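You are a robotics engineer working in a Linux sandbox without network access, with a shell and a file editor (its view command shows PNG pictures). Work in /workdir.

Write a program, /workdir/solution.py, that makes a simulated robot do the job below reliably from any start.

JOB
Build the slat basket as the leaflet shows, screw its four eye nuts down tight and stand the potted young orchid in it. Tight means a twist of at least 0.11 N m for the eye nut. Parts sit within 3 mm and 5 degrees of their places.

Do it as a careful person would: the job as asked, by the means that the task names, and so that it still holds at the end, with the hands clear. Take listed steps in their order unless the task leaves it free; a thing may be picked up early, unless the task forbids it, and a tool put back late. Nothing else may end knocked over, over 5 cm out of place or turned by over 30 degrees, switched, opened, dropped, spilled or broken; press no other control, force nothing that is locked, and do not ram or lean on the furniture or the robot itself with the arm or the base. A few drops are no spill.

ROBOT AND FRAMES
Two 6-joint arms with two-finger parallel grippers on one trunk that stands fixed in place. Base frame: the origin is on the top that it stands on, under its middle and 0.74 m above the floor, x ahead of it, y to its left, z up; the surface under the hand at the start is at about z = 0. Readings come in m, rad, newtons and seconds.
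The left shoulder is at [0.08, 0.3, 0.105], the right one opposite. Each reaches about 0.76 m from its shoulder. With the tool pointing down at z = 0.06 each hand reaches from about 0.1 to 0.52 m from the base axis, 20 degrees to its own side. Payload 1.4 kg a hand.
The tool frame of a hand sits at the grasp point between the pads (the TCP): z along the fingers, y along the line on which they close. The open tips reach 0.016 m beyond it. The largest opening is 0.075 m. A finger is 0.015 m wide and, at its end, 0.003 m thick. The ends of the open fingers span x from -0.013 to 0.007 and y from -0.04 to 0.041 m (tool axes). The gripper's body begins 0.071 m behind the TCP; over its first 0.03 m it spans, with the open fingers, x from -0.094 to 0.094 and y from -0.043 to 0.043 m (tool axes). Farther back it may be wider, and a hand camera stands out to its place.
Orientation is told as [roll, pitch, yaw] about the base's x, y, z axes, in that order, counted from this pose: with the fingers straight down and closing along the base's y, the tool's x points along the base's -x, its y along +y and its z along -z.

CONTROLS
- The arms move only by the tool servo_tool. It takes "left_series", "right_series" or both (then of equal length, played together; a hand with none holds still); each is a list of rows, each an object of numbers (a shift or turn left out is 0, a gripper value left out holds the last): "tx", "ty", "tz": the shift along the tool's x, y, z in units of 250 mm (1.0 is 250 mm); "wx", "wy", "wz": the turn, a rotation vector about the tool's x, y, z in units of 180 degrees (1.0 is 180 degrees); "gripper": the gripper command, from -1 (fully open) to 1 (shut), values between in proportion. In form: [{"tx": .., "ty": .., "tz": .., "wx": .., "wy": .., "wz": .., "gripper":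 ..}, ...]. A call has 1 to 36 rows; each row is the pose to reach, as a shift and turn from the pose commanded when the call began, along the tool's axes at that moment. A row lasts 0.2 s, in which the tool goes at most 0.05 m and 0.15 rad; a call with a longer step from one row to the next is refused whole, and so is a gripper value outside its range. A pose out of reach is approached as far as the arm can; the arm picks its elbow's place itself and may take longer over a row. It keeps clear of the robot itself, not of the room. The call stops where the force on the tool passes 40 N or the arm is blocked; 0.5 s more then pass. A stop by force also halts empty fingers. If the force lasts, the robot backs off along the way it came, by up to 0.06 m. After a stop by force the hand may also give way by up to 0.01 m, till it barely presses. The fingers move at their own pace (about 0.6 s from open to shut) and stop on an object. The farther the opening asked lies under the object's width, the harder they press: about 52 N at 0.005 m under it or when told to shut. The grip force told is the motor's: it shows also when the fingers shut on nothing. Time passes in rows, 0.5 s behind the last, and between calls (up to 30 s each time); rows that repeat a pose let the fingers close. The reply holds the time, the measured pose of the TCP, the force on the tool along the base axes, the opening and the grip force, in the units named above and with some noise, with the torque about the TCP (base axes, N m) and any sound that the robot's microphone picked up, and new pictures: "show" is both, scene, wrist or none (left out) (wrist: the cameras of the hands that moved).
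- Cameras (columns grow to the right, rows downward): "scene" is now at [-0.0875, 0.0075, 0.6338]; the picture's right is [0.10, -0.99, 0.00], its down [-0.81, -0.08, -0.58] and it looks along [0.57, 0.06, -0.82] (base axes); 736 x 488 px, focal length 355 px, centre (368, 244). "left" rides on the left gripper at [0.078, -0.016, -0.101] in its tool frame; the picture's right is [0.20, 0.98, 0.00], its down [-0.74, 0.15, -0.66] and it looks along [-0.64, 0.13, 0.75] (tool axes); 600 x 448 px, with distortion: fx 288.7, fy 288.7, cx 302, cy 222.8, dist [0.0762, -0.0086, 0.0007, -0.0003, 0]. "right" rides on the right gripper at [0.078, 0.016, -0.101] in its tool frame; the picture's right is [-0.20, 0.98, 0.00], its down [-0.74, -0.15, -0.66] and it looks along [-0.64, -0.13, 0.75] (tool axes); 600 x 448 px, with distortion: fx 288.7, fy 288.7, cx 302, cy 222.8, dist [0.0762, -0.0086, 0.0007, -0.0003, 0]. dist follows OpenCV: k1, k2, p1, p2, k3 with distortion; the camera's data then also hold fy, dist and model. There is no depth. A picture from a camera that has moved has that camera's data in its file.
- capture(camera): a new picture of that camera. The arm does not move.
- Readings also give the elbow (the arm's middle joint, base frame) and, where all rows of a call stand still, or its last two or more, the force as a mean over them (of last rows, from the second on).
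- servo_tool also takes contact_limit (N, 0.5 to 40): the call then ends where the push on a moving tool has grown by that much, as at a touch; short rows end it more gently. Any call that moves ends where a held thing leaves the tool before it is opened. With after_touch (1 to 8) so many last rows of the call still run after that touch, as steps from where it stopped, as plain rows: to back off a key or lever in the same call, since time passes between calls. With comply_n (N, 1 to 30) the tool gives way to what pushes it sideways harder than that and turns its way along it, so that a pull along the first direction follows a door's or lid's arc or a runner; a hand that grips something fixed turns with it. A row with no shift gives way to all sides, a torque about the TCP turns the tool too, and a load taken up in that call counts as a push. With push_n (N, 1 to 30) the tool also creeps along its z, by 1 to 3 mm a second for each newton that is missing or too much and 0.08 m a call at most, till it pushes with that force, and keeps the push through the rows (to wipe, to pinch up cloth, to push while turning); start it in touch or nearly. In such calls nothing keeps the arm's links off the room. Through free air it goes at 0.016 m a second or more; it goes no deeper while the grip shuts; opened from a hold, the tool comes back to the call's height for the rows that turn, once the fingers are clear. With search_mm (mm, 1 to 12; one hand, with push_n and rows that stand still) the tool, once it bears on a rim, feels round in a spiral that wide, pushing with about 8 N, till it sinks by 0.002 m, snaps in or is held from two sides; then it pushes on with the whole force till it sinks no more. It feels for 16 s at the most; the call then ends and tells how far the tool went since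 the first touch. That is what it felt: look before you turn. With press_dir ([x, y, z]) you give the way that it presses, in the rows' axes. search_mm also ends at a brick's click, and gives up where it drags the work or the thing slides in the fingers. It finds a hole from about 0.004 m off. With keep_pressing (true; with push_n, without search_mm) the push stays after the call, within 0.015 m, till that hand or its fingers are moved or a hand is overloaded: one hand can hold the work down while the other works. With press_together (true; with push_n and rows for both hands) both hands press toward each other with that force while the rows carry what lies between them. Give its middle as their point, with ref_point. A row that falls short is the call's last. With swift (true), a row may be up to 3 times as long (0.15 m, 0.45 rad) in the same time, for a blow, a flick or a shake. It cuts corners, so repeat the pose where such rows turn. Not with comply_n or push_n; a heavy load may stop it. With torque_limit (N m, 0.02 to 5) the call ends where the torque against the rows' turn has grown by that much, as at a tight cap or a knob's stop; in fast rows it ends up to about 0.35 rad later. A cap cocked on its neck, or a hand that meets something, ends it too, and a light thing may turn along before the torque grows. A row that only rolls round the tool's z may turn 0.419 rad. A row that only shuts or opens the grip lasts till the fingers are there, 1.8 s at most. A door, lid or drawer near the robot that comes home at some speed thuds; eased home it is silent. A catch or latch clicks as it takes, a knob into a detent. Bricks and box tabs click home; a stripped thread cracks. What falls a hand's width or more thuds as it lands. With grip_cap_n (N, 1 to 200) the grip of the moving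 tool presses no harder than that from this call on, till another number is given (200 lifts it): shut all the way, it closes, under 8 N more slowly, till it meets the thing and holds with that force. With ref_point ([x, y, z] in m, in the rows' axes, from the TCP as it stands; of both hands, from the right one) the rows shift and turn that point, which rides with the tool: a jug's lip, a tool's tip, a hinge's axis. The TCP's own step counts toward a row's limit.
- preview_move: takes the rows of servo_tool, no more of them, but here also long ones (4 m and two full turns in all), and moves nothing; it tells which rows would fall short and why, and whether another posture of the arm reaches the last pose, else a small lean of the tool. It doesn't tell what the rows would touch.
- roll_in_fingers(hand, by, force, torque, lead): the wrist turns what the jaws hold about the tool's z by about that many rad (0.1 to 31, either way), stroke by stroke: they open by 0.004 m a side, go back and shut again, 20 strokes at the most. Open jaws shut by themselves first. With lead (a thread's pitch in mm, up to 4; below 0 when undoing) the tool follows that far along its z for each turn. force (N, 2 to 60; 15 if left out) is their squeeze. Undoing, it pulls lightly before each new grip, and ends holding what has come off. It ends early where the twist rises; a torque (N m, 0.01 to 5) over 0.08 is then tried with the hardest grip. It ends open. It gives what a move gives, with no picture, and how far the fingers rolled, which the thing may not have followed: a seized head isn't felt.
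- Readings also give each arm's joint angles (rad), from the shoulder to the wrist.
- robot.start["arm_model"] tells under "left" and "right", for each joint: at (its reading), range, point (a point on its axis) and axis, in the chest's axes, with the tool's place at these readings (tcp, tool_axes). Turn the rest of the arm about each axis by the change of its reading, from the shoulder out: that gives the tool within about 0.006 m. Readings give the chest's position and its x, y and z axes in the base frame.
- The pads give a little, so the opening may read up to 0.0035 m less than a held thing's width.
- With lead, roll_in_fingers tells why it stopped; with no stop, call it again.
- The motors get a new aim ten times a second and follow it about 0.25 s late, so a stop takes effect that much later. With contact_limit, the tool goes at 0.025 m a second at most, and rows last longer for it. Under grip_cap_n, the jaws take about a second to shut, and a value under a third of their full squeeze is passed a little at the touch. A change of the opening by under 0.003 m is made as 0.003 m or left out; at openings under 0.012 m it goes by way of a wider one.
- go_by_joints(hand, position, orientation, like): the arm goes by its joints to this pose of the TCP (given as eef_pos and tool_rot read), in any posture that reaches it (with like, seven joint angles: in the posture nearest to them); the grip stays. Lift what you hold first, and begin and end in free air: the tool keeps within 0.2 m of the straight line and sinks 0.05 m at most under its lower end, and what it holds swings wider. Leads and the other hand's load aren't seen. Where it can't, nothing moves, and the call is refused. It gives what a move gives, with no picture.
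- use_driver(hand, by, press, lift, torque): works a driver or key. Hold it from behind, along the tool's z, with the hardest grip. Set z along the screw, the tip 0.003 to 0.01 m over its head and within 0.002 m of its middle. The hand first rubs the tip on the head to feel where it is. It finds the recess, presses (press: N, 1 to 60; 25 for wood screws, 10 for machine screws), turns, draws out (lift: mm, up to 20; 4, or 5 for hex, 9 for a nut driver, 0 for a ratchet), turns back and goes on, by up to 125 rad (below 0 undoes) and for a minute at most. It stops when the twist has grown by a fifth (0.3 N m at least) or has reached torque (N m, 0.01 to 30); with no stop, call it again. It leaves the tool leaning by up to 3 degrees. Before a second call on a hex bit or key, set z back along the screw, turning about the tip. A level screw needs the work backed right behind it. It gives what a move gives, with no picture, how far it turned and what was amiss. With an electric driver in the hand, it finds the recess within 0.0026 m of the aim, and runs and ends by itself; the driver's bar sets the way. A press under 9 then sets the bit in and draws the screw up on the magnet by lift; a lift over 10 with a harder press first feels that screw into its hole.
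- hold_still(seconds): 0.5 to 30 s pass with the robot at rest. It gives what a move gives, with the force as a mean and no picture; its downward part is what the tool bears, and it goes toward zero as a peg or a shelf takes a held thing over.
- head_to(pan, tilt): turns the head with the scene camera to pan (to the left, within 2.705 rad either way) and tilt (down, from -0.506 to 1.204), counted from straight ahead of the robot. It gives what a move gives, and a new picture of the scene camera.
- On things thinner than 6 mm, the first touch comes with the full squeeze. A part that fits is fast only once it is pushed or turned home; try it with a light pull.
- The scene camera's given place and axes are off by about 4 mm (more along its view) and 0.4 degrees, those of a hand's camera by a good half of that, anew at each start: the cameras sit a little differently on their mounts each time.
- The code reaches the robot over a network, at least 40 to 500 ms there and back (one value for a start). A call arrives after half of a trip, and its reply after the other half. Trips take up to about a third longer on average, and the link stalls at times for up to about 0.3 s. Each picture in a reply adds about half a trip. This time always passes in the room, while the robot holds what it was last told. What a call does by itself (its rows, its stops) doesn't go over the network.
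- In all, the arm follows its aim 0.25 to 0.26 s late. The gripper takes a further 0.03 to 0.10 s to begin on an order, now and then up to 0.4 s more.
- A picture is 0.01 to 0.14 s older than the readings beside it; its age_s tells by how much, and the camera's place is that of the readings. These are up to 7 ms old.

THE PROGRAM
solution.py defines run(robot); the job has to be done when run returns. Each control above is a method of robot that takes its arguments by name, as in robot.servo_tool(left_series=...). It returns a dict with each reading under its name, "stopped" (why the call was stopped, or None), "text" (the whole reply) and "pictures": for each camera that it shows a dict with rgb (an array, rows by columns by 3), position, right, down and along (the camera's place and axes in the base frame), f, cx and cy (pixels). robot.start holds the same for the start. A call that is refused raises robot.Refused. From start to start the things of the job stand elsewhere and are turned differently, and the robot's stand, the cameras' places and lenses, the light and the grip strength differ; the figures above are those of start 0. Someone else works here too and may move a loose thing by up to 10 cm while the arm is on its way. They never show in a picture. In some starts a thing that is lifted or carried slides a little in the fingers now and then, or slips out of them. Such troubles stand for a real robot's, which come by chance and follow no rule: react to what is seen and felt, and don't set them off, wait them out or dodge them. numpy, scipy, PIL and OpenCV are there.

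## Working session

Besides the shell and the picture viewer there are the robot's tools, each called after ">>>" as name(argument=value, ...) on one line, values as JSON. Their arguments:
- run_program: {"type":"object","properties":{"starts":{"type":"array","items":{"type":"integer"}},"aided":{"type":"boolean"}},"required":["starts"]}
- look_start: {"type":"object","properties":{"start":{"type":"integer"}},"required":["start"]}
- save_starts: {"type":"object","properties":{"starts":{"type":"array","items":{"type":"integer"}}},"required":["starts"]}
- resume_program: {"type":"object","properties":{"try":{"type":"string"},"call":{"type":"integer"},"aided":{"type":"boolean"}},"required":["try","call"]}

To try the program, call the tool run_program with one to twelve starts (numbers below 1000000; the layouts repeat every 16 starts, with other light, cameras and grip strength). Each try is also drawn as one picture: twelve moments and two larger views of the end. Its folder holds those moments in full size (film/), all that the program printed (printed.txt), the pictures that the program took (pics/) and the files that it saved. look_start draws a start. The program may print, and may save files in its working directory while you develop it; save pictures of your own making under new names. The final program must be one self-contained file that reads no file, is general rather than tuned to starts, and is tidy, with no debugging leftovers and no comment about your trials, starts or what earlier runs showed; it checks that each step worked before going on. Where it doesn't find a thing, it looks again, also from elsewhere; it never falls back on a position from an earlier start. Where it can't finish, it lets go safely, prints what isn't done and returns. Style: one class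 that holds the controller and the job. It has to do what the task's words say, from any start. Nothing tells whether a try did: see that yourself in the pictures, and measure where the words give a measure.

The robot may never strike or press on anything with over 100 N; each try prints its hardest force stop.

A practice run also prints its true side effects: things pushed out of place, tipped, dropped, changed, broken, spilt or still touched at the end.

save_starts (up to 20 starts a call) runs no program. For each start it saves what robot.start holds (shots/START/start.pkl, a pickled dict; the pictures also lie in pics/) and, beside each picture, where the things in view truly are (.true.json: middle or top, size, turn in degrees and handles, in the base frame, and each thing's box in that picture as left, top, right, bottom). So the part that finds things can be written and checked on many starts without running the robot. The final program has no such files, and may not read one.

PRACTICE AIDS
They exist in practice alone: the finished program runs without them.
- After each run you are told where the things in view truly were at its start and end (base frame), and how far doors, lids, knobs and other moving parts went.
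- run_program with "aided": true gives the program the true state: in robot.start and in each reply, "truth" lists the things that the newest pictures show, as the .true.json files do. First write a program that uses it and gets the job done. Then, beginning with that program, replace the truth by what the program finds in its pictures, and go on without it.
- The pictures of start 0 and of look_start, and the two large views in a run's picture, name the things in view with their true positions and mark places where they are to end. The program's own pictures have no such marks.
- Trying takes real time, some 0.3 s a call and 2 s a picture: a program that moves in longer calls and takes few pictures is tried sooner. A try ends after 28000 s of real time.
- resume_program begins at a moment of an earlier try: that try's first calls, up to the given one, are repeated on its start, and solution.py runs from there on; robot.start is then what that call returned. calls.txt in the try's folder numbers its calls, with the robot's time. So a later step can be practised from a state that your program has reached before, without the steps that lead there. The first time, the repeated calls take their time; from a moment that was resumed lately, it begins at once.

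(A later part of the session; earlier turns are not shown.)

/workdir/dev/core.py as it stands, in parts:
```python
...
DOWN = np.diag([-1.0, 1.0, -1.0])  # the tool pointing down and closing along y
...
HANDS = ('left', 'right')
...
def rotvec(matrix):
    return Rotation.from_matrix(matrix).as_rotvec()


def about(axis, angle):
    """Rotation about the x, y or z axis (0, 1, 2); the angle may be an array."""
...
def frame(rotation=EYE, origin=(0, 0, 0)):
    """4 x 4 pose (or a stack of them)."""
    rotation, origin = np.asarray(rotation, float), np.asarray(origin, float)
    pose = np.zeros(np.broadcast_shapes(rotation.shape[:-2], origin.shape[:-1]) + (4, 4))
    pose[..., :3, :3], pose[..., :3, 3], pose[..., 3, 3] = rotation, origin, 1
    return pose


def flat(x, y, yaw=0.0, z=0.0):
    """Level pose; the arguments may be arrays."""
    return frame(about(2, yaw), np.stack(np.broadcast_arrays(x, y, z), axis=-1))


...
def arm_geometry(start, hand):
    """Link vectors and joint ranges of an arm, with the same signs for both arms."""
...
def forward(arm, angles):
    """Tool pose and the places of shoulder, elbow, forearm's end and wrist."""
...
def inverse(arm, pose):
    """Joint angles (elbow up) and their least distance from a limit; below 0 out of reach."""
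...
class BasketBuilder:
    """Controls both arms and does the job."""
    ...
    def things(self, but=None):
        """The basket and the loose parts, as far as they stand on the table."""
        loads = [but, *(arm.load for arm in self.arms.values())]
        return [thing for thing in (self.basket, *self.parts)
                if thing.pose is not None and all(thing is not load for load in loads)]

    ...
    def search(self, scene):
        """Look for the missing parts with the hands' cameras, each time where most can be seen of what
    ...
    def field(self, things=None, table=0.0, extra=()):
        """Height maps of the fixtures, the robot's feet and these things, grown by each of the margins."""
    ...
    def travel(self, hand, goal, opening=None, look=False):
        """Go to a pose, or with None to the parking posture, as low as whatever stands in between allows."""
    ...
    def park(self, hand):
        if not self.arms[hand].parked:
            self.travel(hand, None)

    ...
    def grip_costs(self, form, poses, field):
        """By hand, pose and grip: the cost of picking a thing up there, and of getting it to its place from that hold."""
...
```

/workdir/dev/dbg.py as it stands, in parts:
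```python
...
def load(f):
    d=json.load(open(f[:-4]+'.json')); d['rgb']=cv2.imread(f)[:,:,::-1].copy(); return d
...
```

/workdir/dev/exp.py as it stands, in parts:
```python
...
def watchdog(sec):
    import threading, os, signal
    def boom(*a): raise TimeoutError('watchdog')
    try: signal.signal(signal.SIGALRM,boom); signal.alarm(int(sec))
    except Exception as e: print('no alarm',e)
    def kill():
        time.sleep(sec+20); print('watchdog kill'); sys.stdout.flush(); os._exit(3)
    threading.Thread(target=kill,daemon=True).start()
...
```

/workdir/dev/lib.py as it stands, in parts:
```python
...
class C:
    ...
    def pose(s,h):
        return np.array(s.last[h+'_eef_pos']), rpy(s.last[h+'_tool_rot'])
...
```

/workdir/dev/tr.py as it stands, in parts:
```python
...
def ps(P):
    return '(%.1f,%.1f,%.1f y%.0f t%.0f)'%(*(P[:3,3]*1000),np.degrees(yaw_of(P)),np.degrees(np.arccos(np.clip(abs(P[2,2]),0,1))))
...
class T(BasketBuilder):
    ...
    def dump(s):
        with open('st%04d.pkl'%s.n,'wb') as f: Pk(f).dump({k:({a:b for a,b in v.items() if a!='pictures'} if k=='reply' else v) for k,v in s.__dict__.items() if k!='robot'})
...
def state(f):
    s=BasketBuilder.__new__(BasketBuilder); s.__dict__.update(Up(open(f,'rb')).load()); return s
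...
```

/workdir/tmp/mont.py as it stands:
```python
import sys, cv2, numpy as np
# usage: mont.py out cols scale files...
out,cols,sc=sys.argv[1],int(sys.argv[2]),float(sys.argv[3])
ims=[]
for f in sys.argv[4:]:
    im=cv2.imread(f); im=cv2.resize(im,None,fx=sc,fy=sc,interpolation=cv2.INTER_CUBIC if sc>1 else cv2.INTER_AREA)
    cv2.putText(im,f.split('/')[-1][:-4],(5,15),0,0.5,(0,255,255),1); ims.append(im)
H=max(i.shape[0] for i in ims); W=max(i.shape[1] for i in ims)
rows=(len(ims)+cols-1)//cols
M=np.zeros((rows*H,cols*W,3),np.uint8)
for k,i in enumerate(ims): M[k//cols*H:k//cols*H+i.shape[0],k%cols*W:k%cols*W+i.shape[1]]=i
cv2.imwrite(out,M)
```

```bash
cd /workdir; cat > tmp/g1.py <<'E'
import sys; sys.path.insert(0,'/workdir/dev')
from tr import *
s=state('/workdir/runs/038_start43/st0135.pkl')
import glob
for f in ['st0117','st0135']:
  s=state('/workdir/runs/038_start43/%s.pkl'%f)
  for t in s.parts:
    if t.form.kind=='dark slat' and t.pose[0,3]<0.2:
        f=s.field(s.things(but=t)); print(ps(t.pose),s.arms['left'].base)
        c=s.grip_costs(t.form,t.pose[None],f)[:,0]; print(c.round(0))
        for h in HANDS:
            a,m=inverse(s.arms[h],t.pose@t.form.grips); print(h,m.round(2)); 
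            if h=='left': print(a[m>-0.1].round(2)); print(s.arms[h].limits.T)
E
python3 tmp/g1.py | tail -42;  W=200 tmp/lg 038_start43 90 98
```

```text
 [ 0.52 -0.48  2.63  1.25  0.04  1.41]
 [ 0.16 -0.86  2.72  1.32  0.17  1.76]
 [ 0.06 -1.07  2.74  1.39  0.21  1.84]
 [ 0.21 -0.66  2.66  1.3   0.15  1.73]
 [-0.18 -1.23  2.76  1.47  0.28  2.06]
 [ 0.24 -0.49  2.61  1.3   0.14  1.72]
 [-0.1  -0.56  2.63  1.36  0.25  2.08]
 [-0.02 -0.42  2.58  1.36  0.22  2.02]
 [-0.44 -0.71  2.7   1.15 -0.   -0.78]
 [-0.29 -0.55  2.64  1.16 -0.08 -0.94]
 [-0.67 -0.84  2.73  1.17  0.12 -0.56]
 [-0.19 -0.41  2.59  1.19 -0.13 -1.05]
 [-0.93 -0.9   2.75  1.21  0.25 -0.3 ]
 [-0.14 -0.87  2.72  1.21 -0.15 -1.08]
 [-0.02 -0.66  2.66  1.21 -0.21 -1.22]
 [-0.36 -1.06  2.75  1.24 -0.04 -0.84]
 [ 0.04 -0.49  2.6   1.23 -0.24 -1.31]
 [-0.72 -1.18  2.77  1.28  0.15 -0.5 ]
 [ 0.3  -0.89  2.72  1.3  -0.35 -1.52]
 [ 0.31 -0.68  2.66  1.29 -0.35 -1.58]
 [ 0.26 -1.13  2.75  1.34 -0.33 -1.43]
 [ 0.3  -0.5   2.61  1.3  -0.35 -1.62]
 [ 0.09 -1.35  2.76  1.37 -0.26 -1.22]
 [ 1.29 -0.37  2.72  1.16 -0.25  0.58]
 [ 1.49 -0.46  2.76  1.19 -0.31  0.41]
 [ 1.13 -0.27  2.66  1.17 -0.2   0.72]
 [ 1.7  -0.49  2.78  1.22 -0.35  0.21]
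 [ 1.01 -0.17  2.6   1.19 -0.16  0.81]
 [-0.78 -0.16  2.58  1.12  0.18 -0.41]
 [-0.64 -0.09  2.53  1.15  0.12 -0.53]
 [-0.93 -0.21  2.61  1.12  0.26 -0.27]
 [-0.53 -0.02  2.48  1.19  0.06 -0.62]
 [-1.08 -0.23  2.63  1.13  0.32 -0.14]
 [ 0.75 -0.75  2.72  1.39 -0.48 -2.03]
 [ 0.64 -0.57  2.66  1.37 -0.45 -1.97]
 [ 0.93 -0.91  2.75  1.49 -0.51 -2.17]
 [ 0.57 -0.42  2.6   1.36 -0.43 -1.95]]
[[-3.0121 -1.5308  0.0551 -1.4587 -1.5335 -2.0697]
 [ 2.5904  2.0645  3.0745  1.613   1.5383  2.0492]]
right [-1.   -1.   -1.   -1.   -1.   -1.   -1.   -1.   -1.   -1.   -1.   -1.   -1.   -1.   -1.   -1.   -1.   -1.   -1.   -1.   -1.   -1.   -1.   -1.   -1.   -1.   -1.   -1.
 -1.   -1.   -1.   -1.   -1.   -1.   -1.   -1.   -1.   -1.    0.64 -1.    0.88  1.04  0.55  1.15 -1.   -0.51 -0.44 -0.56 -1.   -0.6  -1.   -1.   -1.   -1.   -1.   -1.
 -1.   -1.   -1.   -1.  ]
  90  268.5    > compare left 0.0020
  90  268.5     sight_load True [-0.  0. -0.] [ 0. -0. -0.]
  90  268.5     sight floor n387 e0.77 c0.93 s8.5(230.6,28.7,2.5 y105 t1) moved [0.1 0.2 2.5] TRUE d(0.6,-7.3) z49.0 yaw-76 tilt0
  90  268.5    < compare [(230.6,28.7,2.5 y105 t1) (-0.3,53.3,111.2 y-0 t0)] cpu 1.4
  91  270.9    > lower left (179.6,19.3,109.7 y105 t11) 0 0.0700 5
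  92  272.3    < lower 0.0008 cpu 0.0
  93  273.2    > compare left
  93  273.2     sight_load True [0. 0. 0.] [ 0.  -0.  -0.1]
  93  273.2     sight floor n385 e0.80 c0.93 s10.1(230.2,28.2,2.3 y105 t1) moved [-0.3 -0.5  2.3] TRUE d(0.2,-7.8) z49.0 yaw-76 tilt0
  93  273.2    < compare [(230.2,28.2,2.3 y105 t1) (-1.1,52.5,96.5 y0 t0)] cpu 1.2
  93  273.2   < onto_rods (230.2,28.2,2.3 y105 t1) cpu 4.9
  93  273.2   > lower left (179.3,19.4,66.5 y105 t11) 0 0.2000 10
  94  276.9   < lower 0.0005 cpu 0.0
  95  278.4 > add pale slat
  95  278.4  > choose_grip [pale slat(219.7,-210.5,7.5 y90 t0) pale slat(359.5,-157.5,7.5 y62 t0) pale slat(469.0,-271.8,7.5 y83 t0)]
  95  278.4  < choose_grip [left pale slat(219.7,-210.5,7.5 y90 t0) 25] cpu 0.1
  95  278.4  > take left pale slat(219.7,-210.5,7.5 y90 t0) 25
  96  281.7   sight pale slat n81 e0.70 c0.96 s10.4(221.3,-227.8,11.9 y92 t1) moved [  1.6 -17.3   4.4] TRUE d(1.3,-19.8) z8.0 yaw91 tilt0
  96  281.7   holes 0.6881698
  96  281.7   !! Setback a pose is out of reach
  96  281.7 > survey
  98  288.2  > find_basket view
  98  288.2  < find_basket True cpu 0.3
  98  288.2  parts ['orchid(466.1,-115.4,0.0 y0 t0)1.89', 'dark slat(148.8,295.1,7.5 y110 t0)1.79', 'dark slat(263.6,319.2,7.5 y93 t0)1.79', 'pale slat(221.3,-227.8,11.9 y92 t1)1.96', 'pale slat(359.5
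  98  288.2 > add pale slat
  98  288.2  > choose_grip [pale slat(221.3,-227.8,11.9 y92 t1) pale slat(359.5,-157.5,7.5 y62 t0) pale slat(469.0,-271.8,7.5 y83 t0)]
  98  288.2  < choose_grip [right pale slat(469.0,-271.8,7.5 y83 t0) 10] cpu 0.1
  98  288.2  > take right pale slat(469.0,-271.8,7.5 y83 t0) 10
```

```bash
cd /workdir; python3 tmp/g1.py | grep -A7 '^(14' | tail -8; python3 tmp/mont.py tmp/o.png 2 0.9 runs/038_start43/v0096_slat.jpg $(ls runs/038_start43/v*_parts.jpg | tail -1)
```

```text
(148.8,295.1,7.5 y110 t0) [0.0768 0.2951 0.    ]
[[77. 78. 76. 79. 75. 76. 77. 76. inf 75. inf inf inf inf inf 76. 75. 85. 74. 86. 76. 75. 85. 75. 86. 76. 76. 85. 75. 86. 82. 84. 81. 85. 81. inf inf inf inf inf inf
  inf inf inf inf 87. 78. 88. 78. 89. inf 82. inf 81. inf inf inf inf inf inf]
 [inf inf inf inf inf inf inf inf inf inf inf inf inf inf inf inf inf inf inf inf inf inf inf inf inf inf inf inf inf inf inf inf inf inf inf inf inf inf inf inf 74.
  75. inf 75. inf inf inf inf inf inf inf inf inf inf inf inf inf inf inf inf]]
left [ 0.33  0.29  0.36  0.21  0.36  0.29  0.21  0.31 -0.01  0.31 -0.15 -0.34 -0.03 -0.65  0.03  0.37  0.43  0.34  0.43  0.32  0.35  0.4   0.33  0.38  0.31  0.32  0.33  0.27
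  0.32  0.19  0.36  0.32  0.42  0.29  0.42 -0.45 -0.63 -0.32 -0.84 -0.24 -0.68 -0.81 -0.57 -0.95 -0.5   0.49  0.46  0.46  0.43  0.44  0.04  0.1  -0.1   0.12 -0.4  -0.41
 -0.31 -0.59 -0.25 -0.8 ]
```

View /workdir/tmp/o.png

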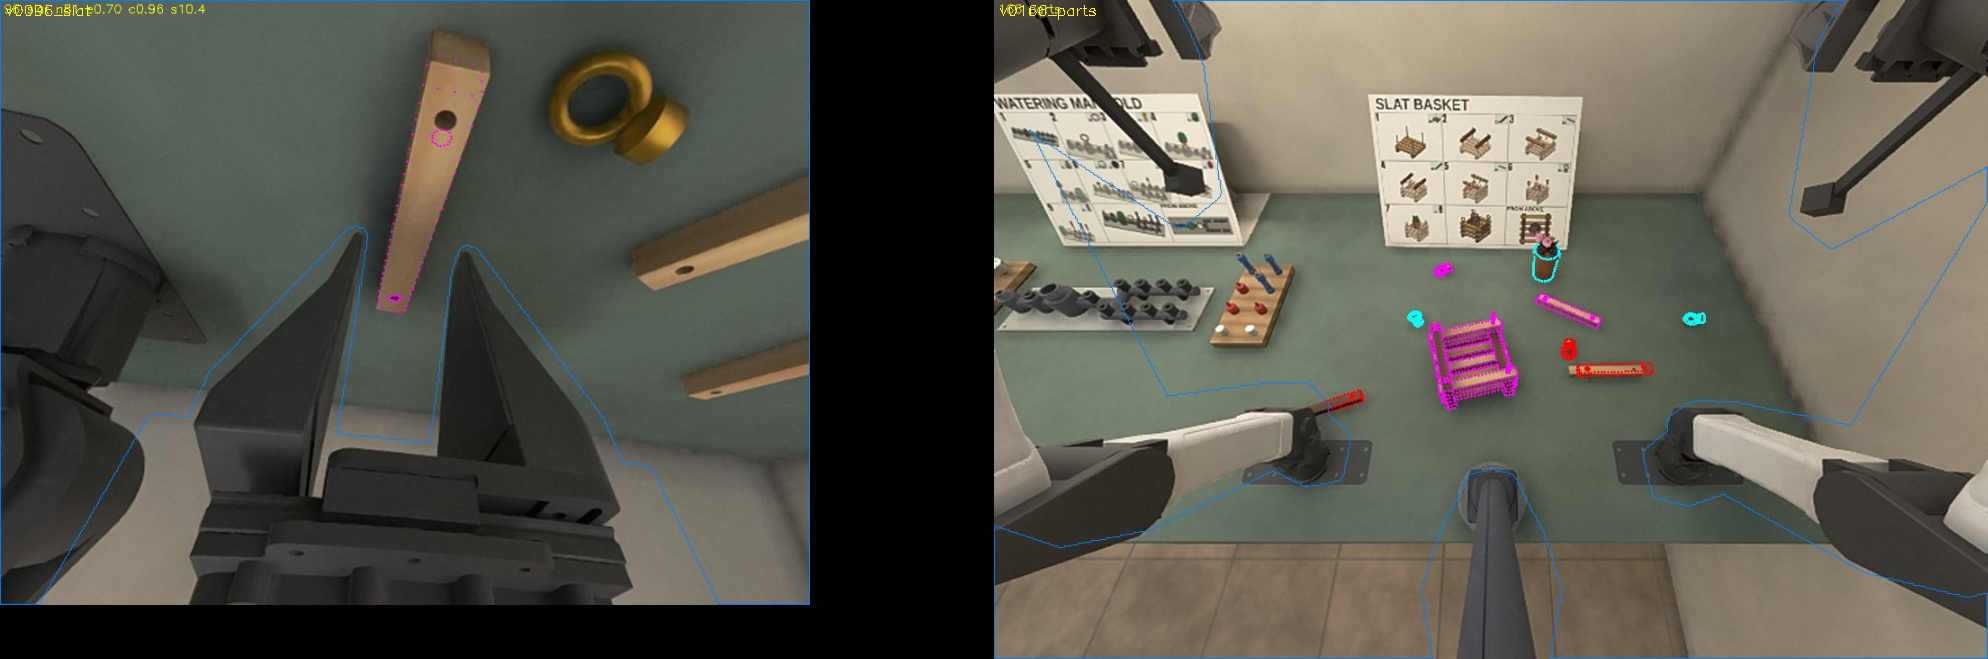

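```bash
cd /workdir; W=220 tmp/lg 038_start40 316 326 all | head -30; echo ...; W=220 tmp/lg 038_start40 420 437 all | head -50
```

```text
 316  756.5   . L 6 {'swift': True} (157.0,79.4,120.4 y-164 t4) F [-0.3, 3.8, 25.7] Tz 0.15 w 0.0048 
 317  758.3   . L 6 {'swift': True} (156.7,80.0,120.0 y-170 t4) F [0.6, 2.6, 27.2] Tz 0.23 w 0.0048 
 318  760.1   . L 6 {'swift': True} (157.2,79.5,120.9 y-176 t4) F [0.9, 2.7, 26.3] Tz 0.32 w 0.0048 
 319  761.3   . L 2 {'swift': True} (158.3,80.3,122.7 y-177 t0) F [-0.1, -1.0, 0.8] Tz 0.01 w 0.0378 
 319  761.3 > add nut
 319  761.3  > choose_grip [nut~(476.9,281.1,10.1 y100 t77) nut~(379.8,-13.5,10.1 y130 t77)]
 319  761.3  < choose_grip [left nut~(379.8,-13.5,10.1 y130 t77) 18] cpu 0.0
 319  761.3  > take left nut~(379.8,-13.5,10.1 y130 t77) 18
 320  764.8   . L 14  (400.4,7.2,48.3 y-139 t8) F [-0.8, 0.8, 0.5] Tz 0.01 w 0.0449 
 320  764.8   sight nut n136 e0.88 c0.98 s2.6(381.4,-18.8,12.1 y128 t77) moved [ 1.6 -5.3  2. ] TRUE d(8.5,4.1) z6.0 yaw128 tilt103
 321  767.4   . L 3  (397.0,-4.5,49.8 y-142 t8) F [-0.5, 0.1, -0.5] Tz 0.01 w 0.0449 
 321  767.4   sight nut n133 e0.92 c0.99 s0.5(380.3,-20.3,12.9 y128 t77) moved [-1.1 -1.5  0.8] TRUE d(7.4,2.6) z6.0 yaw128 tilt103
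 321  767.4   > grasp left nut~(380.3,-20.3,12.9 y128 t77) 18
 322  769.4    . L 2  (395.9,-4.7,33.6 y-142 t8) F [0.2, 0.7, 0.4] Tz -0.01 w 0.0449 
 322  769.4    > lower left (396.6,-5.3,21.2 y-142 t8) 0.0030 0.0500 3
 323  771.5     . L 7 {'contact_limit': 3} (395.3,-5.8,21.5 y-142 t8) F [0.6, 0.9, 0.8] Tz -0.03 w 0.0449 ["stopped in row 7 (left hand): the force on the tool changed by as much as was asked; the commanded pose now lies
 323  771.5    < lower 0.0003 cpu 0.0
 324  773.3    . L 3 {'grip_cap_n': 200} (395.5,-6.0,21.3 y-142 t8) F [0.8, -0.1, 2.1] Tz 0.0 w 0.0046 
 325  774.7    . L 3  (397.1,-7.1,21.9 y-142 t9) F [0.4, -0.2, 1.4] Tz -0.04 w 0.0447 
 325  774.7    !! Setback the nut is not in the fingers
 325  774.7 > survey
 326  778.4   . L 15  (323.7,297.6,490.0 y-180 t86) F [-0.5, 0.2, 1.3] Tz 0.07 w 0.0447 
...
 420  992.9    . L 3  (351.5,303.3,28.4 y-94 t31) F [0.8, -0.5, 0.3] Tz 0.01 w 0.0246 
 420  992.9    > lower left (351.2,303.1,18.8 y-95 t31) 0.0080 0.0500 3
 421  994.7     . L 8 {'contact_limit': 3} (350.5,302.9,18.6 y-95 t31) F [0.9, 0.2, 0.1] Tz 0.01 w 0.0246 ["stopped in row 6 (left hand): the force on the tool changed by as much as was asked; the commanded pose now lies
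 421  994.7    < lower -0.0002 cpu 0.0
 422  996.1    . L 3  (354.9,302.3,19.9 y-94 t32) F [-0.1, -0.5, -0.5] Tz -0.02 w 0.0444 
 422  996.1 > add nut
 422  996.1  > choose_grip [nut~(351.7,281.9,10.1 y176 t77)]
 422  996.1  < choose_grip [left nut~(351.7,281.9,10.1 y176 t77) 1] cpu 0.0
 422  996.1  > take left nut~(351.7,281.9,10.1 y176 t77) 1
 423  999.6   . L 14  (356.0,307.1,50.3 y-93 t33) F [0.5, -0.4, -0.5] Tz 0.05 w 0.0447 
 423  999.6   sight nut n112 e0.91 c0.98 s2.2(350.2,282.5,8.3 y178 t77) moved [-1.5  0.6 -1.8] TRUE d(1.7,4.4) z6.0 yaw178 tilt103
 423  999.6   > grasp left nut~(350.2,282.5,8.3 y178 t77) 1
 424 1002.3    . L 3  (349.3,307.4,30.3 y-92 t33) F [-0.2, -0.7, 0.1] Tz -0.01 w 0.0447 
 425 1003.1    . L 1  (351.4,308.1,29.8 y-91 t33) F [1.7, 1.5, -0.2] Tz -0.04 w 0.0447 
 425 1003.1    > lower left (350.9,307.9,17.2 y-92 t33) 0.0030 0.0500 3
 426 1005.3     . L 7 {'contact_limit': 3} (350.7,307.9,15.9 y-91 t33) F [0.3, -0.8, 0.4] Tz -0.04 w 0.0444 ["stopped in row 7 (left hand): the force on the tool changed by as much as was asked; the commanded pose now li
 426 1005.3    < lower -0.0012 cpu 0.0
 427 1006.7    . L 3 {'grip_cap_n': 200} (350.8,308.0,16.2 y-91 t33) F [-1.1, -0.1, 0.8] Tz 0.0 w 0.0251 
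 428 1007.9   . L 3  (350.6,308.6,45.7 y-92 t33) F [-0.8, -0.3, -0.5] Tz 0.0 w 0.0251 
 428 1007.9   sight_load True [ 0.6 -0.5 -0.1] [1.7 0.8 1.4]
 428 1007.9  < take True cpu 1.9
 428 1007.9  > choose_way left nut
 428 1007.9  > put_down left
 428 1007.9   > choose_spot left
 428 1007.9   < choose_spot [nut (252.7,-156.1,0.0 y83 t0) (252.7,-156.1,2.5 y83 t17)] cpu 0.1
 428 1007.9   > lay left (252.7,-156.1,2.5 y83 t17)
 429 1014.4    . L 27  (244.8,-158.1,59.6 y173 t52) F [0.1, -0.2, -0.1] Tz -0.01 w 0.0251 
 429 1014.4    sight_load True [-0.3 -0.4 -0.6] [-0.  -0.3  0.4]
 430 1016.3    . L 3  (246.0,-156.8,41.2 y172 t52) F [-1.1, 2.5, 0.2] Tz 0.03 w 0.0251 
 430 1016.3    > lower left (246.5,-156.1,31.1 y172 t52) 0.0080 0.0500 3
 431 1017.4     . L 9 {'contact_limit': 3} (246.8,-157.0,41.6 y172 t52) F [-0.2, 1.2, 0.1] Tz -0.01 w 0.0251 ["stopped in row 3 (left hand): the force on the tool changed by as much as was asked; the commanded pose now l
 432 1018.5     . L 9 {'contact_limit': 3} (248.0,-155.8,41.1 y171 t52) F [0.3, 1.0, -0.6] Tz -0.01 w 0.0251 ["stopped in row 2 (left hand): the force on the tool changed by as much as was asked; the commanded pose now l
 432 1018.5    < lower 0.0100 cpu 0.0
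 432 1018.5    !! Setback something lies under the nut
 432 1018.5 > put_down left
 432 1018.5  > choose_spot left
 432 1018.5  < choose_spot [nut (253.8,-261.5,0.0 y27 t0) (253.8,-261.5,2.5 y27 t17)] cpu 0.1
 432 1018.5  > lay left (253.8,-261.5,2.5 y27 t17)
 433 1021.6   . L 11  (248.3,-258.3,61.6 y116 t52) F [0.4, -2.6, -0.3] Tz 0.03 w 0.0251 
 433 1021.6   sight_load True [0.1 0.4 0.6] [ 0.2  0.4 -0.4]
 434 1023.2   . L 3  (251.3,-255.5,42.9 y117 t52) F [0.1, -0.3, 1.4] Tz -0.03 w 0.0251 
 434 1023.2   > lower left (250.3,-256.7,31.0 y116 t52) 0.0080 0.0500 3
 435 1024.6    . L 9 {'contact_limit': 3} (252.8,-260.5,43.5 y117 t54) F [-0.4, 0.4, -0.3] Tz -0.01 w 0.0251 ["stopped in row 4 (left hand): the force on the tool changed by as much as was asked; the commanded pose now l
 436 1026.0    . L 10 {'contact_limit': 3} (252.5,-260.4,43.2 y117 t54) F [-1.5, 0.9, 0.3] Tz 0.03 w 0.0251 ["stopped in row 4 (left hand): the force on the tool changed by as much as was asked; the commanded pose now li
 436 1026.0   < lower 0.0122 cpu 0.0
 436 1026.0   !! Setback something lies under the nut
 436 1026.0 > put_down left
 436 1026.0  > choose_spot left
 436 1026.0  < choose_spot [nut (274.2,-253.3,0.0 y-2 t0) (274.2,-253.3,2.5 y-2 t17)] cpu 0.2
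 436 1026.0  > lay left (274.2,-253.3,2.5 y-2 t17)
```

```bash
cd /workdir; cat > tmp/ng2.py <<'E'
import re,glob,sys,collections
R=collections.defaultdict(list)
for f in sorted(sum((glob.glob('runs/%s_start*/out.txt'%a) for a in sys.argv[1:]),[])):
    L=open(f).read().split('\n')
    for i,l in enumerate(L):
        m=re.search(r'^ *(\d+).*> grasp \w+ nut(~?)\(.*t(\d+)\) (\d+)',l)
        if not m: continue
        out='?'; z=float(re.search(r',([-\d.]+) y',l)[1])
        for k in L[i+1:i+25]:
            if '!!' in k: out=k.split('Setback')[1][:22]; break
            if '< take' in k: out='ok'; break
        R[(m[2],int(m[4]))].append('ok' if out=='ok' else '%s:%s%s'%(f[14:16],m[1],out))
for k in sorted(R): print(k,R[k].count('ok'),[x for x in R[k] if x!='ok'])
E
python3 tmp/ng2.py 037 038; W=250 tmp/lg 038_start42 156 160 all | tail -5; echo; W=250 tmp/lg 038_start42 324 352 all | grep -v -e find_basket -e parts -e choose_grip | cut -c1-250
```

```text
('', 0) 25 ['32:399 the nut is not in the', '33:381 the nut is not in the', '33:493 the nut is not in the']
('', 1) 32 ['33:388 the nut is not in the']
('', 6) 12 []
('~', 0) 23 ['32:380 the nut is not in the', '42:335 the arm was stopped o']
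('~', 1) 34 []
('~', 2) 3 []
('~', 3) 1 []
('~', 4) 0 ['41:254 the nut is not in the', '41:263 the fingers met somet']
('~', 5) 8 []
('~', 6) 2 []
('~', 7) 1 ['39:432 the nut is not in the']
('~', 8) 2 ['42:326 the fingers met somet']
('~', 14) 2 []
('~', 17) 3 ['42:339 the arm was stopped o']
('~', 18) 0 ['40:321 the nut is not in the']
('~', 20) 3 []
('~', 23) 8 ['42:448 the fingers met somet']
('~', 24) 2 []
('~', 25) 0 ['42:440 the nut is not in the']
('~', 26) 2 []
('~', 32) 1 []
('~', 41) 1 []
 158  385.1  > take right nut~(153.3,183.7,10.1 y-80 t77) 0
 159  389.7   . R 19  (124.3,177.9,56.2 y-170 t47) F [-0.2, 1.3, 2.0] Tz -0.01 w 0.0447 ["right hand out of reach, approached as far as the arm can: row 18 (row 18: the arm would meet the robot's body; short by 0.006 m and 0.0 rad)"]
 159  389.7   !! Setback the arm was stopped on its way
 159  389.7 > survey
 160  394.6   . R 20  (322.7,-300.3,493.4 y-178 t85) F [-1.2, 0.4, 1.3] Tz 0.0 w 0.0447 

 324  813.0   . R 2 {'swift': True} (144.7,-113.4,124.5 y-78 t1) F [0.2, 0.8, 0.1] Tz -0.01 w 0.0377 
 324  813.0 > add nut
 324  813.0  > take right nut~(153.3,183.7,10.1 y-80 t77) 8
 325  819.0   . R 26  (126.6,177.5,43.4 y-169 t15) F [1.2, 1.0, 0.9] Tz 0.02 w 0.0447 
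 325  819.0   sight nut n117 e0.81 c0.99 s38.3(156.6,186.4,20.9 y-75 t77) moved [ 3.3  2.7 10.8] TRUE d(7.4,4.9) z6.0 yaw-75 tilt103
 326  821.5   . R 3  (135.1,180.4,58.2 y-166 t15) F [0.1, 2.1, -0.3] Tz -0.06 w 0.0447 
 326  821.5   sight nut n118 e0.83 c0.99 s0.6(155.3,186.4,22.2 y-75 t77) moved [-1.3 -0.   1.3] TRUE d(6.1,4.9) z6.0 yaw-75 tilt103
 326  821.5   > grasp right nut~(155.3,186.4,22.2 y-75 t77) 8
 327  823.7    . R 2  (133.0,179.8,43.2 y-165 t16) F [0.0, 0.9, -0.2] Tz 0.06 w 0.0447 
 327  823.7    > lower right (132.7,180.2,30.5 y-165 t16) 0.0030 0.0500 3
 328  825.2     . R 7 {'contact_limit': 3} (133.3,180.6,40.8 y-165 t16) F [0.4, 0.1, 0.1] Tz 0.02 w 0.0447 ["right hand out of reach, approached as far as the arm can: row 4 (row 4: the arm would meet the robot's body; short by 0.005 m and 0.0 rad)"]
 329  826.3     . R 6 {'contact_limit': 3} (133.3,180.6,40.8 y-165 t16) F [-0.8, 0.4, 0.5] Tz -0.02 w 0.0447 ["right hand out of reach, approached as far as the arm can: row 2 (row 2: the arm would meet the robot's body; short by 0.005 m and 0.0 rad)
 329  826.3    < lower 0.0103 cpu 0.0
 329  826.3    !! Setback the fingers met something at the nut
 329  826.3 > survey
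 330  831.0   . R 19  (323.7,-300.8,493.5 y179 t85) F [1.1, -0.1, 1.1] Tz 0.01 w 0.0447 
 331  832.2 > add nut
 331  832.2  > take right nut~(155.3,186.4,22.2 y-75 t77) 1
 332  840.2   . R 28  (129.6,177.8,69.6 y14 t34) F [-1.1, -2.0, 5.1] Tz 0.13 w 0.0447 ["right hand out of reach, approached as far as the arm can: row 27 (row 27: the arm would meet the robot's body; short by 0.007 m and 0.0 rad)"]
 332  840.2   !! Setback the arm was stopped on its way
 332  840.2 > survey
 333  846.5   . R 26  (328.1,-296.9,493.2 y-170 t85) F [-0.3, -0.3, 0.1] Tz 0.02 w 0.0447 
 334  847.7 > add nut
 334  847.7  > take right nut~(155.3,186.4,22.2 y-75 t77) 0
 335  854.9   . R 20  (122.4,179.6,61.9 y-165 t48) F [1.3, -0.1, 0.1] Tz 0.03 w 0.0447 
 335  854.9   sight nut n119 e0.66 c0.91 s0.8(153.4,185.4,22.4 y-76 t77) moved [-1.9 -1.   0.1] TRUE d(4.2,4.0) z6.0 yaw-75 tilt103
 335  854.9   > grasp right nut~(153.4,185.4,22.4 y-76 t77) 0
 336  857.1    . R 3  (122.4,179.5,61.8 y-165 t48) F [0.9, 0.0, 1.3] Tz -0.03 w 0.0447 ["right hand out of reach, approached as far as the arm can: row 1 (row 1: the arm would meet the robot's body; short by 0.009 m and 0.0 rad)"]
 336  857.1    !! Setback the arm was stopped on its way
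 336  857.1 > survey
 337  861.8   . R 19  (320.2,-303.7,492.2 y178 t85) F [-0.4, -0.1, -0.8] Tz -0.02 w 0.0447 
 338  863.0 > add nut
 338  863.0  > take right nut~(153.4,185.4,22.4 y-76 t77) 17
 339  871.6   . R 28  (132.3,179.5,62.0 y14 t1) F [-1.3, -3.0, -0.5] Tz 0.0 w 0.0447 
 339  871.6   sight nut n135 e0.82 c0.98 s1.5(154.6,186.7,22.4 y-75 t77) moved [1.1 1.3 0. ] TRUE d(5.3,5.2) z6.0 yaw-75 tilt103
 339  871.6   > grasp right nut~(154.6,186.7,22.4 y-75 t77) 17
 340  873.9    . R 2  (132.3,179.6,62.2 y14 t1) F [-0.2, -1.6, -1.9] Tz 0.02 w 0.0447 ["right hand out of reach, approached as far as the arm can: row 1 (row 1: the arm would meet the robot's body; short by 0.018 m and 0.017 rad)"]
 340  873.9    !! Setback the arm was stopped on its way
 340  873.9 > survey
 341  880.3   . R 27  (325.4,-300.2,492.8 y-179 t85) F [0.0, 0.3, -0.8] Tz 0.0 w 0.0447 
 342  881.5 > add nut
 342  881.5  > take left nut~(154.6,186.7,22.4 y-75 t77) 4
 343  888.0   . L 17  (133.3,177.1,60.3 y-165 t22) F [0.8, 0.1, 0.7] Tz 0.04 w 0.0449 
 343  888.0   sight nut None moved [0. 0. 0.] TRUE d(5.3,5.2) z6.0 yaw-75 tilt103
 343  888.0  < take False cpu 1.8
 343  888.0  > take right nut~(143.8,181.7,10.1 y-80 t77) 24
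 344  893.8    . L 16  (321.4,290.9,491.9 y-178 t85) F [-0.6, -0.9, 0.7] Tz 0.03 w 0.0449 
 345  899.6   . R 26  (129.4,176.2,59.9 y9 t31) F [-0.6, -2.8, -1.4] Tz 0.05 w 0.0447 ["right hand out of reach, approached as far as the arm can: row 25 (row 25: the arm would meet the robot's body; short by 0.012 m and 0.017 rad)"]
 345  899.6   !! Setback the arm was stopped on its way
 345  899.6 > survey
 346  905.5   . R 25  (320.5,-303.1,491.7 y177 t85) F [0.4, -1.2, 0.8] Tz 0.04 w 0.0447 
 347  906.7 > add nut
 347  906.7  > take right nut~(143.8,181.7,10.1 y-80 t77) 4
 348  913.6   . R 20  (127.2,175.6,55.2 y-170 t21) F [-0.5, -3.1, -0.2] Tz 0.04 w 0.0447 ["right hand out of reach, approached as far as the arm can: row 19 (row 19: the arm would meet the robot's body; short by 0.005 m and 0.017 rad)"]
 348  913.6   !! Setback the arm was stopped on its way
 348  913.6 > survey
 349  918.3   . R 19  (320.7,-300.3,494.0 y-176 t85) F [0.1, 0.0, -0.6] Tz -0.01 w 0.0447 
 350  919.5 > add nut
 350  919.5  > take right nut~(143.8,181.7,10.1 y-80 t77) 26
 351  926.9   . R 20  (124.5,177.6,49.6 y161 t20) F [0.4, 0.0, 0.1] Tz -0.02 w 0.0447 
 351  926.9   sight nut n109 e0.75 c0.94 s10.0(155.6,184.5,14.8 y-76 t77) moved [11.8  2.8  4.7] TRUE d(6.3,3.3) z6.0 yaw-75 tilt103
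 352  929.2   . R 3  (135.8,180.1,52.7 y163 t20) F [-0.4, -2.3, -0.7] Tz -0.01 w 0.0447 
 352  929.2   sight nut n112 e0.92 c0.90 s4.7(154.9,184.3,18.3 y-76 t77) moved [-0.7 -0.1  3.5] TRUE d(5.6,3.1) z6.0 yaw-75 tilt103
 352  929.2   > grasp right nut~(154.9,184.3,18.3 y-76 t77) 26
```

```bash
cd /workdir; cat tmp/prev.py | head -40; cat dev/exp.py | head -40; grep -h -o "row [0-9]*: [a-z][^;]*;" runs/03[5-8]*/out.txt | sed 's/row [0-9]*//' | sort | uniq -c; grep -l "robot's body" runs/03[5-8]*/out.txt
```

```text
import sys; sys.path.insert(0,'/workdir/dev')
from tr import *
import re,collections
D=pickle.load(open('runs/029_start0/prev.pkl','rb'))+pickle.load(open('runs/029_start1/prev.pkl','rb'))
print(collections.Counter(re.sub(r'[-\d.]+','#',t)[:110] for _,t in D).most_common(8))
arm=arm_geometry(pickle.load(open('shots/0/start.pkl','rb')),'left'); print(arm.base,arm.links,arm.tool,arm.ranges)
P=np.array([p for p,_ in D]); bad=np.array(['body' in t or 'itself' in t or 'meet' in t for _,t in D]); ok=np.array(['every row is in reach' in t for _,t in D]); print(bad.sum(),ok.sum())
a=inverse(arm,P)[0]; J=forward(arm,a)[1]; pts=np.concatenate([place(P,np.vstack([PALM,FINGER_EDGES])),J[:,2:]],1)
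dc=norm(pts[...,:2],axis=2).min(1); db=norm(pts[...,:2]-arm.base[:2],axis=2).min(1)
near=dc<db
for name,d,m in(('col',dc,near),('base',db,~near)):
    print(name,[(round(lo,2),int((bad&m&(d>=lo)&(d<lo+0.01)).sum()),int((ok&m&(d>=lo)&(d<lo+0.01)).sum())) for lo in np.arange(0.02,0.14,0.01)])
print('----')
bad=np.array(["robot's body" in t for _,t in D])
def seg(p,a,b):
    a=a[...,None,:] if a.ndim>1 else a; b=b[...,None,:] if b.ndim>1 else b
    t=np.clip(((p-a)*(b-a)).sum(-1)/((b-a)**2).sum(-1),0,1); return norm(p-a-t[...,None]*(b-a),axis=-1)
hand=np.concatenate([place(P,np.vstack([PALM,FINGER_EDGES])),J[:,2:]],1)
d1=seg(hand,arm.base,arm.base+0.105*UP); d2=seg(hand,J[:,0],J[:,1]); d3=seg(hand,np.zeros(3),np.array([-0.1,0,0.35]))
F=np.c_[d1[:,:-2].min(1),d2[:,:-2].min(1),d3[:,:-2].min(1),d1[:,-2:].min(1),d2[:,-2:].min(1),d3[:,-2:].min(1),a[:,2]]
o=np.argsort(-F[:,:3].min(1))
for k in o[bad[o]][:22]: print(F[k].round(3),ps(P[k]),a[k].round(1),re.search(r'short by ([\d.]+)',D[k][1]).group(1))
for th in(0.04,0.05,0.06,0.07,0.08): m=F[:,:3].min(1)<th; print(th,'bad left',(bad&~m).sum(),'ok lost',(ok&m).sum())
print('====')
sh=np.array([float(re.search(r'short by ([\d.]+)',t).group(1)) if 'short by' in t else 0 for _,t in D]); b2=bad&(sh<0.06)&(P[:,0,3]>0.1); ok2=ok&(P[:,0,3]>0.1)
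print(b2.sum(),ok2.sum())
hd=hand[:,:-2]; dc=norm(hd[...,:2],axis=2).min(1); db=np.where(hd[...,2]<0.17,norm(hd[...,:2]-arm.base[:2],axis=2),1).min(1)
for e in(2.3,2.4,2.5,2.6,3.1):
  for rc,rb in((0.045,0.06),(0.06,0.07),(0.07,0.08),(0.08,0.09)):
    m=(a[:,2]>e)|(dc<rc)|(db<rb); print(e,rc,rb,'bad left',(b2&~m).sum(),'ok lost',(ok2&m).sum(),end=' | ')
  print()
print('++++')
k=norm(hand[...,:2],axis=2).argmin(1); q=hand[np.arange(len(hand)),k]; dc=norm(q[:,:2],axis=1)
for name,m in(('ok',ok),('bad',bad&(sh<0.06)&(a[:,2]<2.35))):
    print(name,sorted((int(z*1000),int(x*1000),int(y*1000)) for (x,y,z) in q[m&(dc<(0.035 if name=='ok' else 0.1))]))
from dbg import *
import time, sys
def watchdog(sec):
    import threading, os, signal
    def boom(*a): raise TimeoutError('watchdog')
    try: signal.signal(signal.SIGALRM,boom); signal.alarm(int(sec))
    except Exception as e: print('no alarm',e)
    def kill():
        time.sleep(sec+20); print('watchdog kill'); sys.stdout.flush(); os._exit(3)
    threading.Thread(target=kill,daemon=True).start()
def down(x,y,z,yaw=0,tilt=0): return frame(about(2,yaw)@about(1,-tilt)@DOWN,(x,y,z))
class X(BasketBuilder):
    n=0
    def call(self,control,**kw):
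        r=super().call(control,**kw); self.n+=1
        if r.get('truth'): self.truth=r['truth']
        with open('log.pkl','ab') as f: pickle.dump((self.n,control,{k:v for k,v in kw.items() if 'series' not in k},r),f)
        return r
    def say(s,h,tag=''):
        L=s.reply; std=('time_s','left_','right_','chest','head pan')
        ex=[l for l in L['text'].split('\n') if not l.startswith(std) and 'joints allow' not in l]
        e=offset(s.arms[h].aim,s.read_pose(h))
        print(s.n,tag,'tool',(s.tool(h)[:3,3]*1000).round(1),'err',np.degrees(e[:3]).round(1),(e[3:]*1000).round(1),'F',L[h+'_force'],'T',L[h+'_wrist_torque'],'w',L[h+'_grip_width'],L[h+'_gripper_force'],'t',L['time_s'],ex or '')
    def tr(s,name): return [(t['centre'],t['yaw'],t['tilt'],{k:v for k,v in t.items() if k not in('name','centre','yaw','tilt','size','foot_top_z')}) for t in s.truth if name in t['name']]
    def dump(s,name): pickle.dump({k:v for k,v in s.__dict__.items() if k not in('robot','reply')},open(name,'wb'))
    @classmethod
    def resume(cls,robot,name):
        s=cls.__new__(cls); s.__dict__.update(pickle.load(open(name,'rb'))); s.robot=robot; s.reply=robot.start; return s
def readlog(f):
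    out=[]
    with open(f,'rb') as g:
        for _ in range(100000):
            try: out.append(pickle.load(g))
            except EOFError: break
    return out
def quickcal(s,h):
    arm=s.arms[h]; t=[t for t in s.robot.start['truth'] if 'floor' in t['name']][0]
    if s.basket.pose is None: s.basket_stands_at(flat(*t['centre'][:2],np.radians(t['yaw'])),0.002,0.02)
    B=s.basket.pose; bs=basket_shape(); az=np.arctan2(*(B[:2,3]-arm.base[:2])[::-1])
    for yaw,tilt,back,z in[(0,0.2,-0.03,0.16),(1.2,0.0,-0.02,0.14),(0,0.6,0.02,0.15),(-1.2,0.0,-0.02,0.14),(0,0,-0.02,0.14)]:
      1 : the arm would meet the other arm;
      8 : the arm would meet the robot's body;
runs/038_start42/out.txt
```

```bash
cd /workdir; cat > dev/x1.py <<'E'
from tr import *
def go1(robot):
    watchdog(400); s=BasketBuilder(robot); s.park('left'); s.park('right'); h='right'; arm=s.arms[h]; rng=np.random.default_rng(0); D=[]
    s.travel(h,frame(DOWN,(0.25,0.05,0.16)),0.045)
    n=6000; x,y,z,yaw,tilt=rng.uniform((0.08,0.0,0.02,-np.pi,-0.5),(0.26,0.3,0.1,np.pi,0.9),(n,5)).T
    P=flat(x,y,yaw,z)@frame(about(1,-tilt)@DOWN); P=P[inverse(arm,P)[1]>0.08][:450]
    for p in P:
        st=inv(arm.aim)@p; v=np.r_[st[:3,3]/0.25,rotvec(st[:3,:3])/np.pi]
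        try: t=robot.preview_move(right_series=[dict(zip(('tx','ty','tz','wx','wy','wz'),v.tolist()))])['text']
        except robot.Refused as e: t='REF '+str(e)
        D.append((p,t))
    pickle.dump((D,s.reply['left_joint angles']),open('prev.pkl','wb')); print(len(D))
E
cp solution.py tmp/stub.py; cat > solution.py <<'E'
import sys; sys.path.insert(0,'/workdir/dev')
def run(robot):
    from x1 import go1
    go1(robot)
E
```

```text
(no output)
```

>>> run_program(starts=[5], aided=true)

```text
start 5: the program crashed; ended at 10 s after 3 calls; force stops 0; side effects: none; picture: runs/039_start5/film.png
truly, at the start (base frame, m): slat basket floor middle [0.166, 0.022, 0.049], turned -6.0 degrees; dark slat middle [0.197, 0.422, 0.008], turned 140.0 degrees; dark slat middle [0.424, 0.38, 0.008], turned -104.0 degrees; pale slat middle [0.188, -0.112, 0.008], turned -176.0 degrees; pale slat middle [0.492, 0.106, 0.008], turned 102.0 degrees; dark slat middle [0.341, 0.084, 0.008], turned 94.0 degrees; dark slat middle [0.481, 0.282, 0.008], turned -85.0 degrees; pale slat middle [0.258, 0.208, 0.008], turned 157.0 degrees; pale slat middle [0.595, -0.044, 0.008], turned -180.0 degrees; potted young orchid middle [0.551, -0.201, 0.06], turned 7.0 degrees; eye nut middle [0.283, 0.106, 0.006], turned 163.0 degrees; eye nut middle [0.318, 0.332, 0.006], turned 142.0 degrees; eye nut middle [0.267, -0.203, 0.006], turned -75.0 degrees; eye nut middle [0.43, -0.176, 0.006], turned 76.0 degrees; slat basket leaflet middle [0.641, 0.218, 0.133], turned -91.0 degrees; blue mister middle [0.401, 0.562, 0.042], turned -90.0 degrees
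truly, at the end (base frame, m): slat basket floor middle [0.166, 0.022, 0.049], turned -6.0 degrees; dark slat middle [0.197, 0.422, 0.008], turned 140.0 degrees; dark slat middle [0.424, 0.38, 0.008], turned -104.0 degrees; pale slat middle [0.188, -0.112, 0.008], turned -176.0 degrees; pale slat middle [0.492, 0.106, 0.008], turned 102.0 degrees; dark slat middle [0.341, 0.084, 0.008], turned 94.0 degrees; dark slat middle [0.481, 0.282, 0.008], turned -85.0 degrees; pale slat middle [0.258, 0.208, 0.008], turned 157.0 degrees; pale slat middle [0.595, -0.044, 0.008], turned -180.0 degrees; potted young orchid middle [0.551, -0.201, 0.06], turned 7.0 degrees; eye nut middle [0.283, 0.106, 0.006], turned 163.0 degrees; eye nut middle [0.318, 0.332, 0.006], turned 142.0 degrees; eye nut middle [0.267, -0.203, 0.006], turned -75.0 degrees; eye nut middle [0.43, -0.176, 0.006], turned 76.0 degrees; slat basket leaflet middle [0.641, 0.218, 0.133], turned -91.0 degrees
Traceback (most recent call last):
  File "solution.py", line 4, in run
    go1(robot)
    ~~~^^^^^^^
  File "/workdir/dev/x1.py", line 4, in go1
    s.travel(h,frame(DOWN,(0.25,0.05,0.16)),0.045)
    ~~~~~~~~^^^^^^^^^^^^^^^^^^^^^^^^^^^^^^^^^^^^^^
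  File "/workdir/dev/core.py", line 1285, in travel
    self.arrive(hand, rows + rows[-1:] * look, opening=opening, after=len(rows) // 2, look=look)
    ~~~~~~~~~~~^^^^^^^^^^^^^^^^^^^^^^^^^^^^^^^^^^^^^^^^^^^^^^^^^^^^^^^^^^^^^^^^^^^^^^^^^^^^^^^^^
  File "/workdir/dev/core.py", line 962, in arrive
    raise Setback('the arm was stopped on its way')
core.Setback: the arm was stopped on its way
```

```bash
cd /workdir; sed -i "s/s.travel(h,frame(DOWN,(0.25,0.05,0.16)),0.045)/s.travel(h,flat(0.3,-0.08,0.7,0.16)@frame(about(1,-0.4)@DOWN),0.045)/" dev/x1.py
```

```text
(no output)
```

>>> run_program(starts=[5], aided=true)

```text
start 5: the program ran to its end; ended at 46 s after 453 calls; force stops 0; side effects: none; picture: runs/040_start5/film.png
truly, at the start (base frame, m): slat basket floor middle [0.166, 0.022, 0.049], turned -6.0 degrees; dark slat middle [0.197, 0.422, 0.008], turned 140.0 degrees; dark slat middle [0.424, 0.38, 0.008], turned -104.0 degrees; pale slat middle [0.188, -0.112, 0.008], turned -176.0 degrees; pale slat middle [0.492, 0.106, 0.008], turned 102.0 degrees; dark slat middle [0.341, 0.084, 0.008], turned 94.0 degrees; dark slat middle [0.481, 0.282, 0.008], turned -85.0 degrees; pale slat middle [0.258, 0.208, 0.008], turned 157.0 degrees; pale slat middle [0.595, -0.044, 0.008], turned -180.0 degrees; potted young orchid middle [0.551, -0.201, 0.06], turned 7.0 degrees; eye nut middle [0.283, 0.106, 0.006], turned 163.0 degrees; eye nut middle [0.318, 0.332, 0.006], turned 142.0 degrees; eye nut middle [0.267, -0.203, 0.006], turned -75.0 degrees; eye nut middle [0.43, -0.176, 0.006], turned 76.0 degrees; slat basket leaflet middle [0.641, 0.218, 0.133], turned -91.0 degrees; blue mister middle [0.401, 0.562, 0.042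], turned -90.0 degrees
truly, at the end (base frame, m): slat basket floor middle [0.166, 0.022, 0.049], turned -6.0 degrees; dark slat middle [0.197, 0.422, 0.008], turned 140.0 degrees; dark slat middle [0.424, 0.38, 0.008], turned -104.0 degrees; pale slat middle [0.188, -0.112, 0.008], turned -176.0 degrees; pale slat middle [0.492, 0.106, 0.008], turned 102.0 degrees; dark slat middle [0.341, 0.084, 0.008], turned 94.0 degrees; dark slat middle [0.481, 0.282, 0.008], turned -85.0 degrees; pale slat middle [0.258, 0.208, 0.008], turned 157.0 degrees; pale slat middle [0.595, -0.044, 0.008], turned -180.0 degrees; potted young orchid middle [0.551, -0.201, 0.06], turned 7.0 degrees; eye nut middle [0.283, 0.106, 0.006], turned 163.0 degrees; eye nut middle [0.318, 0.332, 0.006], turned 142.0 degrees; eye nut middle [0.267, -0.203, 0.006], turned -75.0 degrees; eye nut middle [0.43, -0.176, 0.006], turned 76.0 degrees
450
```

```bash
cd /workdir; cp tmp/stub.py solution.py; cat > tmp/prev2.py <<'E'
import sys; sys.path.insert(0,'/workdir/dev')
from tr import *
import re,collections
D,la=pickle.load(open('runs/040_start5/prev.pkl','rb'))
print(collections.Counter(re.sub(r'[-\d.]+','#',t)[:150] for _,t in D).most_common(6))
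st=pickle.load(open('shots/0/start.pkl','rb')); arm=arm_geometry(st,'right'); L=arm_geometry(st,'left'); print(arm.base,L.base)
P=np.array([p for p,_ in D]); bad=np.array(["robot's body" in t or 'other arm' in t for _,t in D]); ok=np.array(['every row is in reach' in t for _,t in D]); print(bad.sum(),ok.sum())
sh=np.array([float(re.search(r'short by ([\d.]+)',t).group(1)) if 'short by' in t else 0 for _,t in D])
a=inverse(arm,P)[0]; J=forward(arm,a)[1]
im=np.zeros((700,1400,3),np.uint8)
def px(x,y,k): return int(k*700+600-y*1800),int(650-x*1800)
for k,pts in enumerate((P[:,:3,3],J[:,3])):
    for p,b,o,s_ in zip(pts,bad,ok,sh): cv2.circle(im,px(p[0],p[1],k),4 if not b else 3+int(min(s_,0.06)*100),(0,0,255) if b else (0,255,0) if o else (128,128,128),-1 if not b else 1)
    for c in ((0,0),L.base[:2]): cv2.circle(im,px(*c,k),72,(255,255,255),1)
cv2.imwrite('/workdir/tmp/o.png',im)
E
python3 tmp/prev2.py
```

```text
[('every row is in reach', 411), ("right hand would fall short: row # (row #: the arm would meet the robot's body; short by # m and # rad; no clear posture reaches the last pose from he", 26), ('right hand would fall short: row # (row #: the arm would meet the other arm; short by # m and # rad; no clear posture reaches the last pose from here)', 6), ('right hand would fall short: row # (row #: the arm would meet the other arm; short by # m and # rad; no clear posture reaches the last pose from here;', 4), ("right hand would fall short: row # (row #: the arm would meet the robot's body; short by # m and # rad; another posture of the arm reaches the last po", 3)]
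[ 0.0601 -0.3001  0.    ] [0.0601 0.2999 0.    ]
39 411
```

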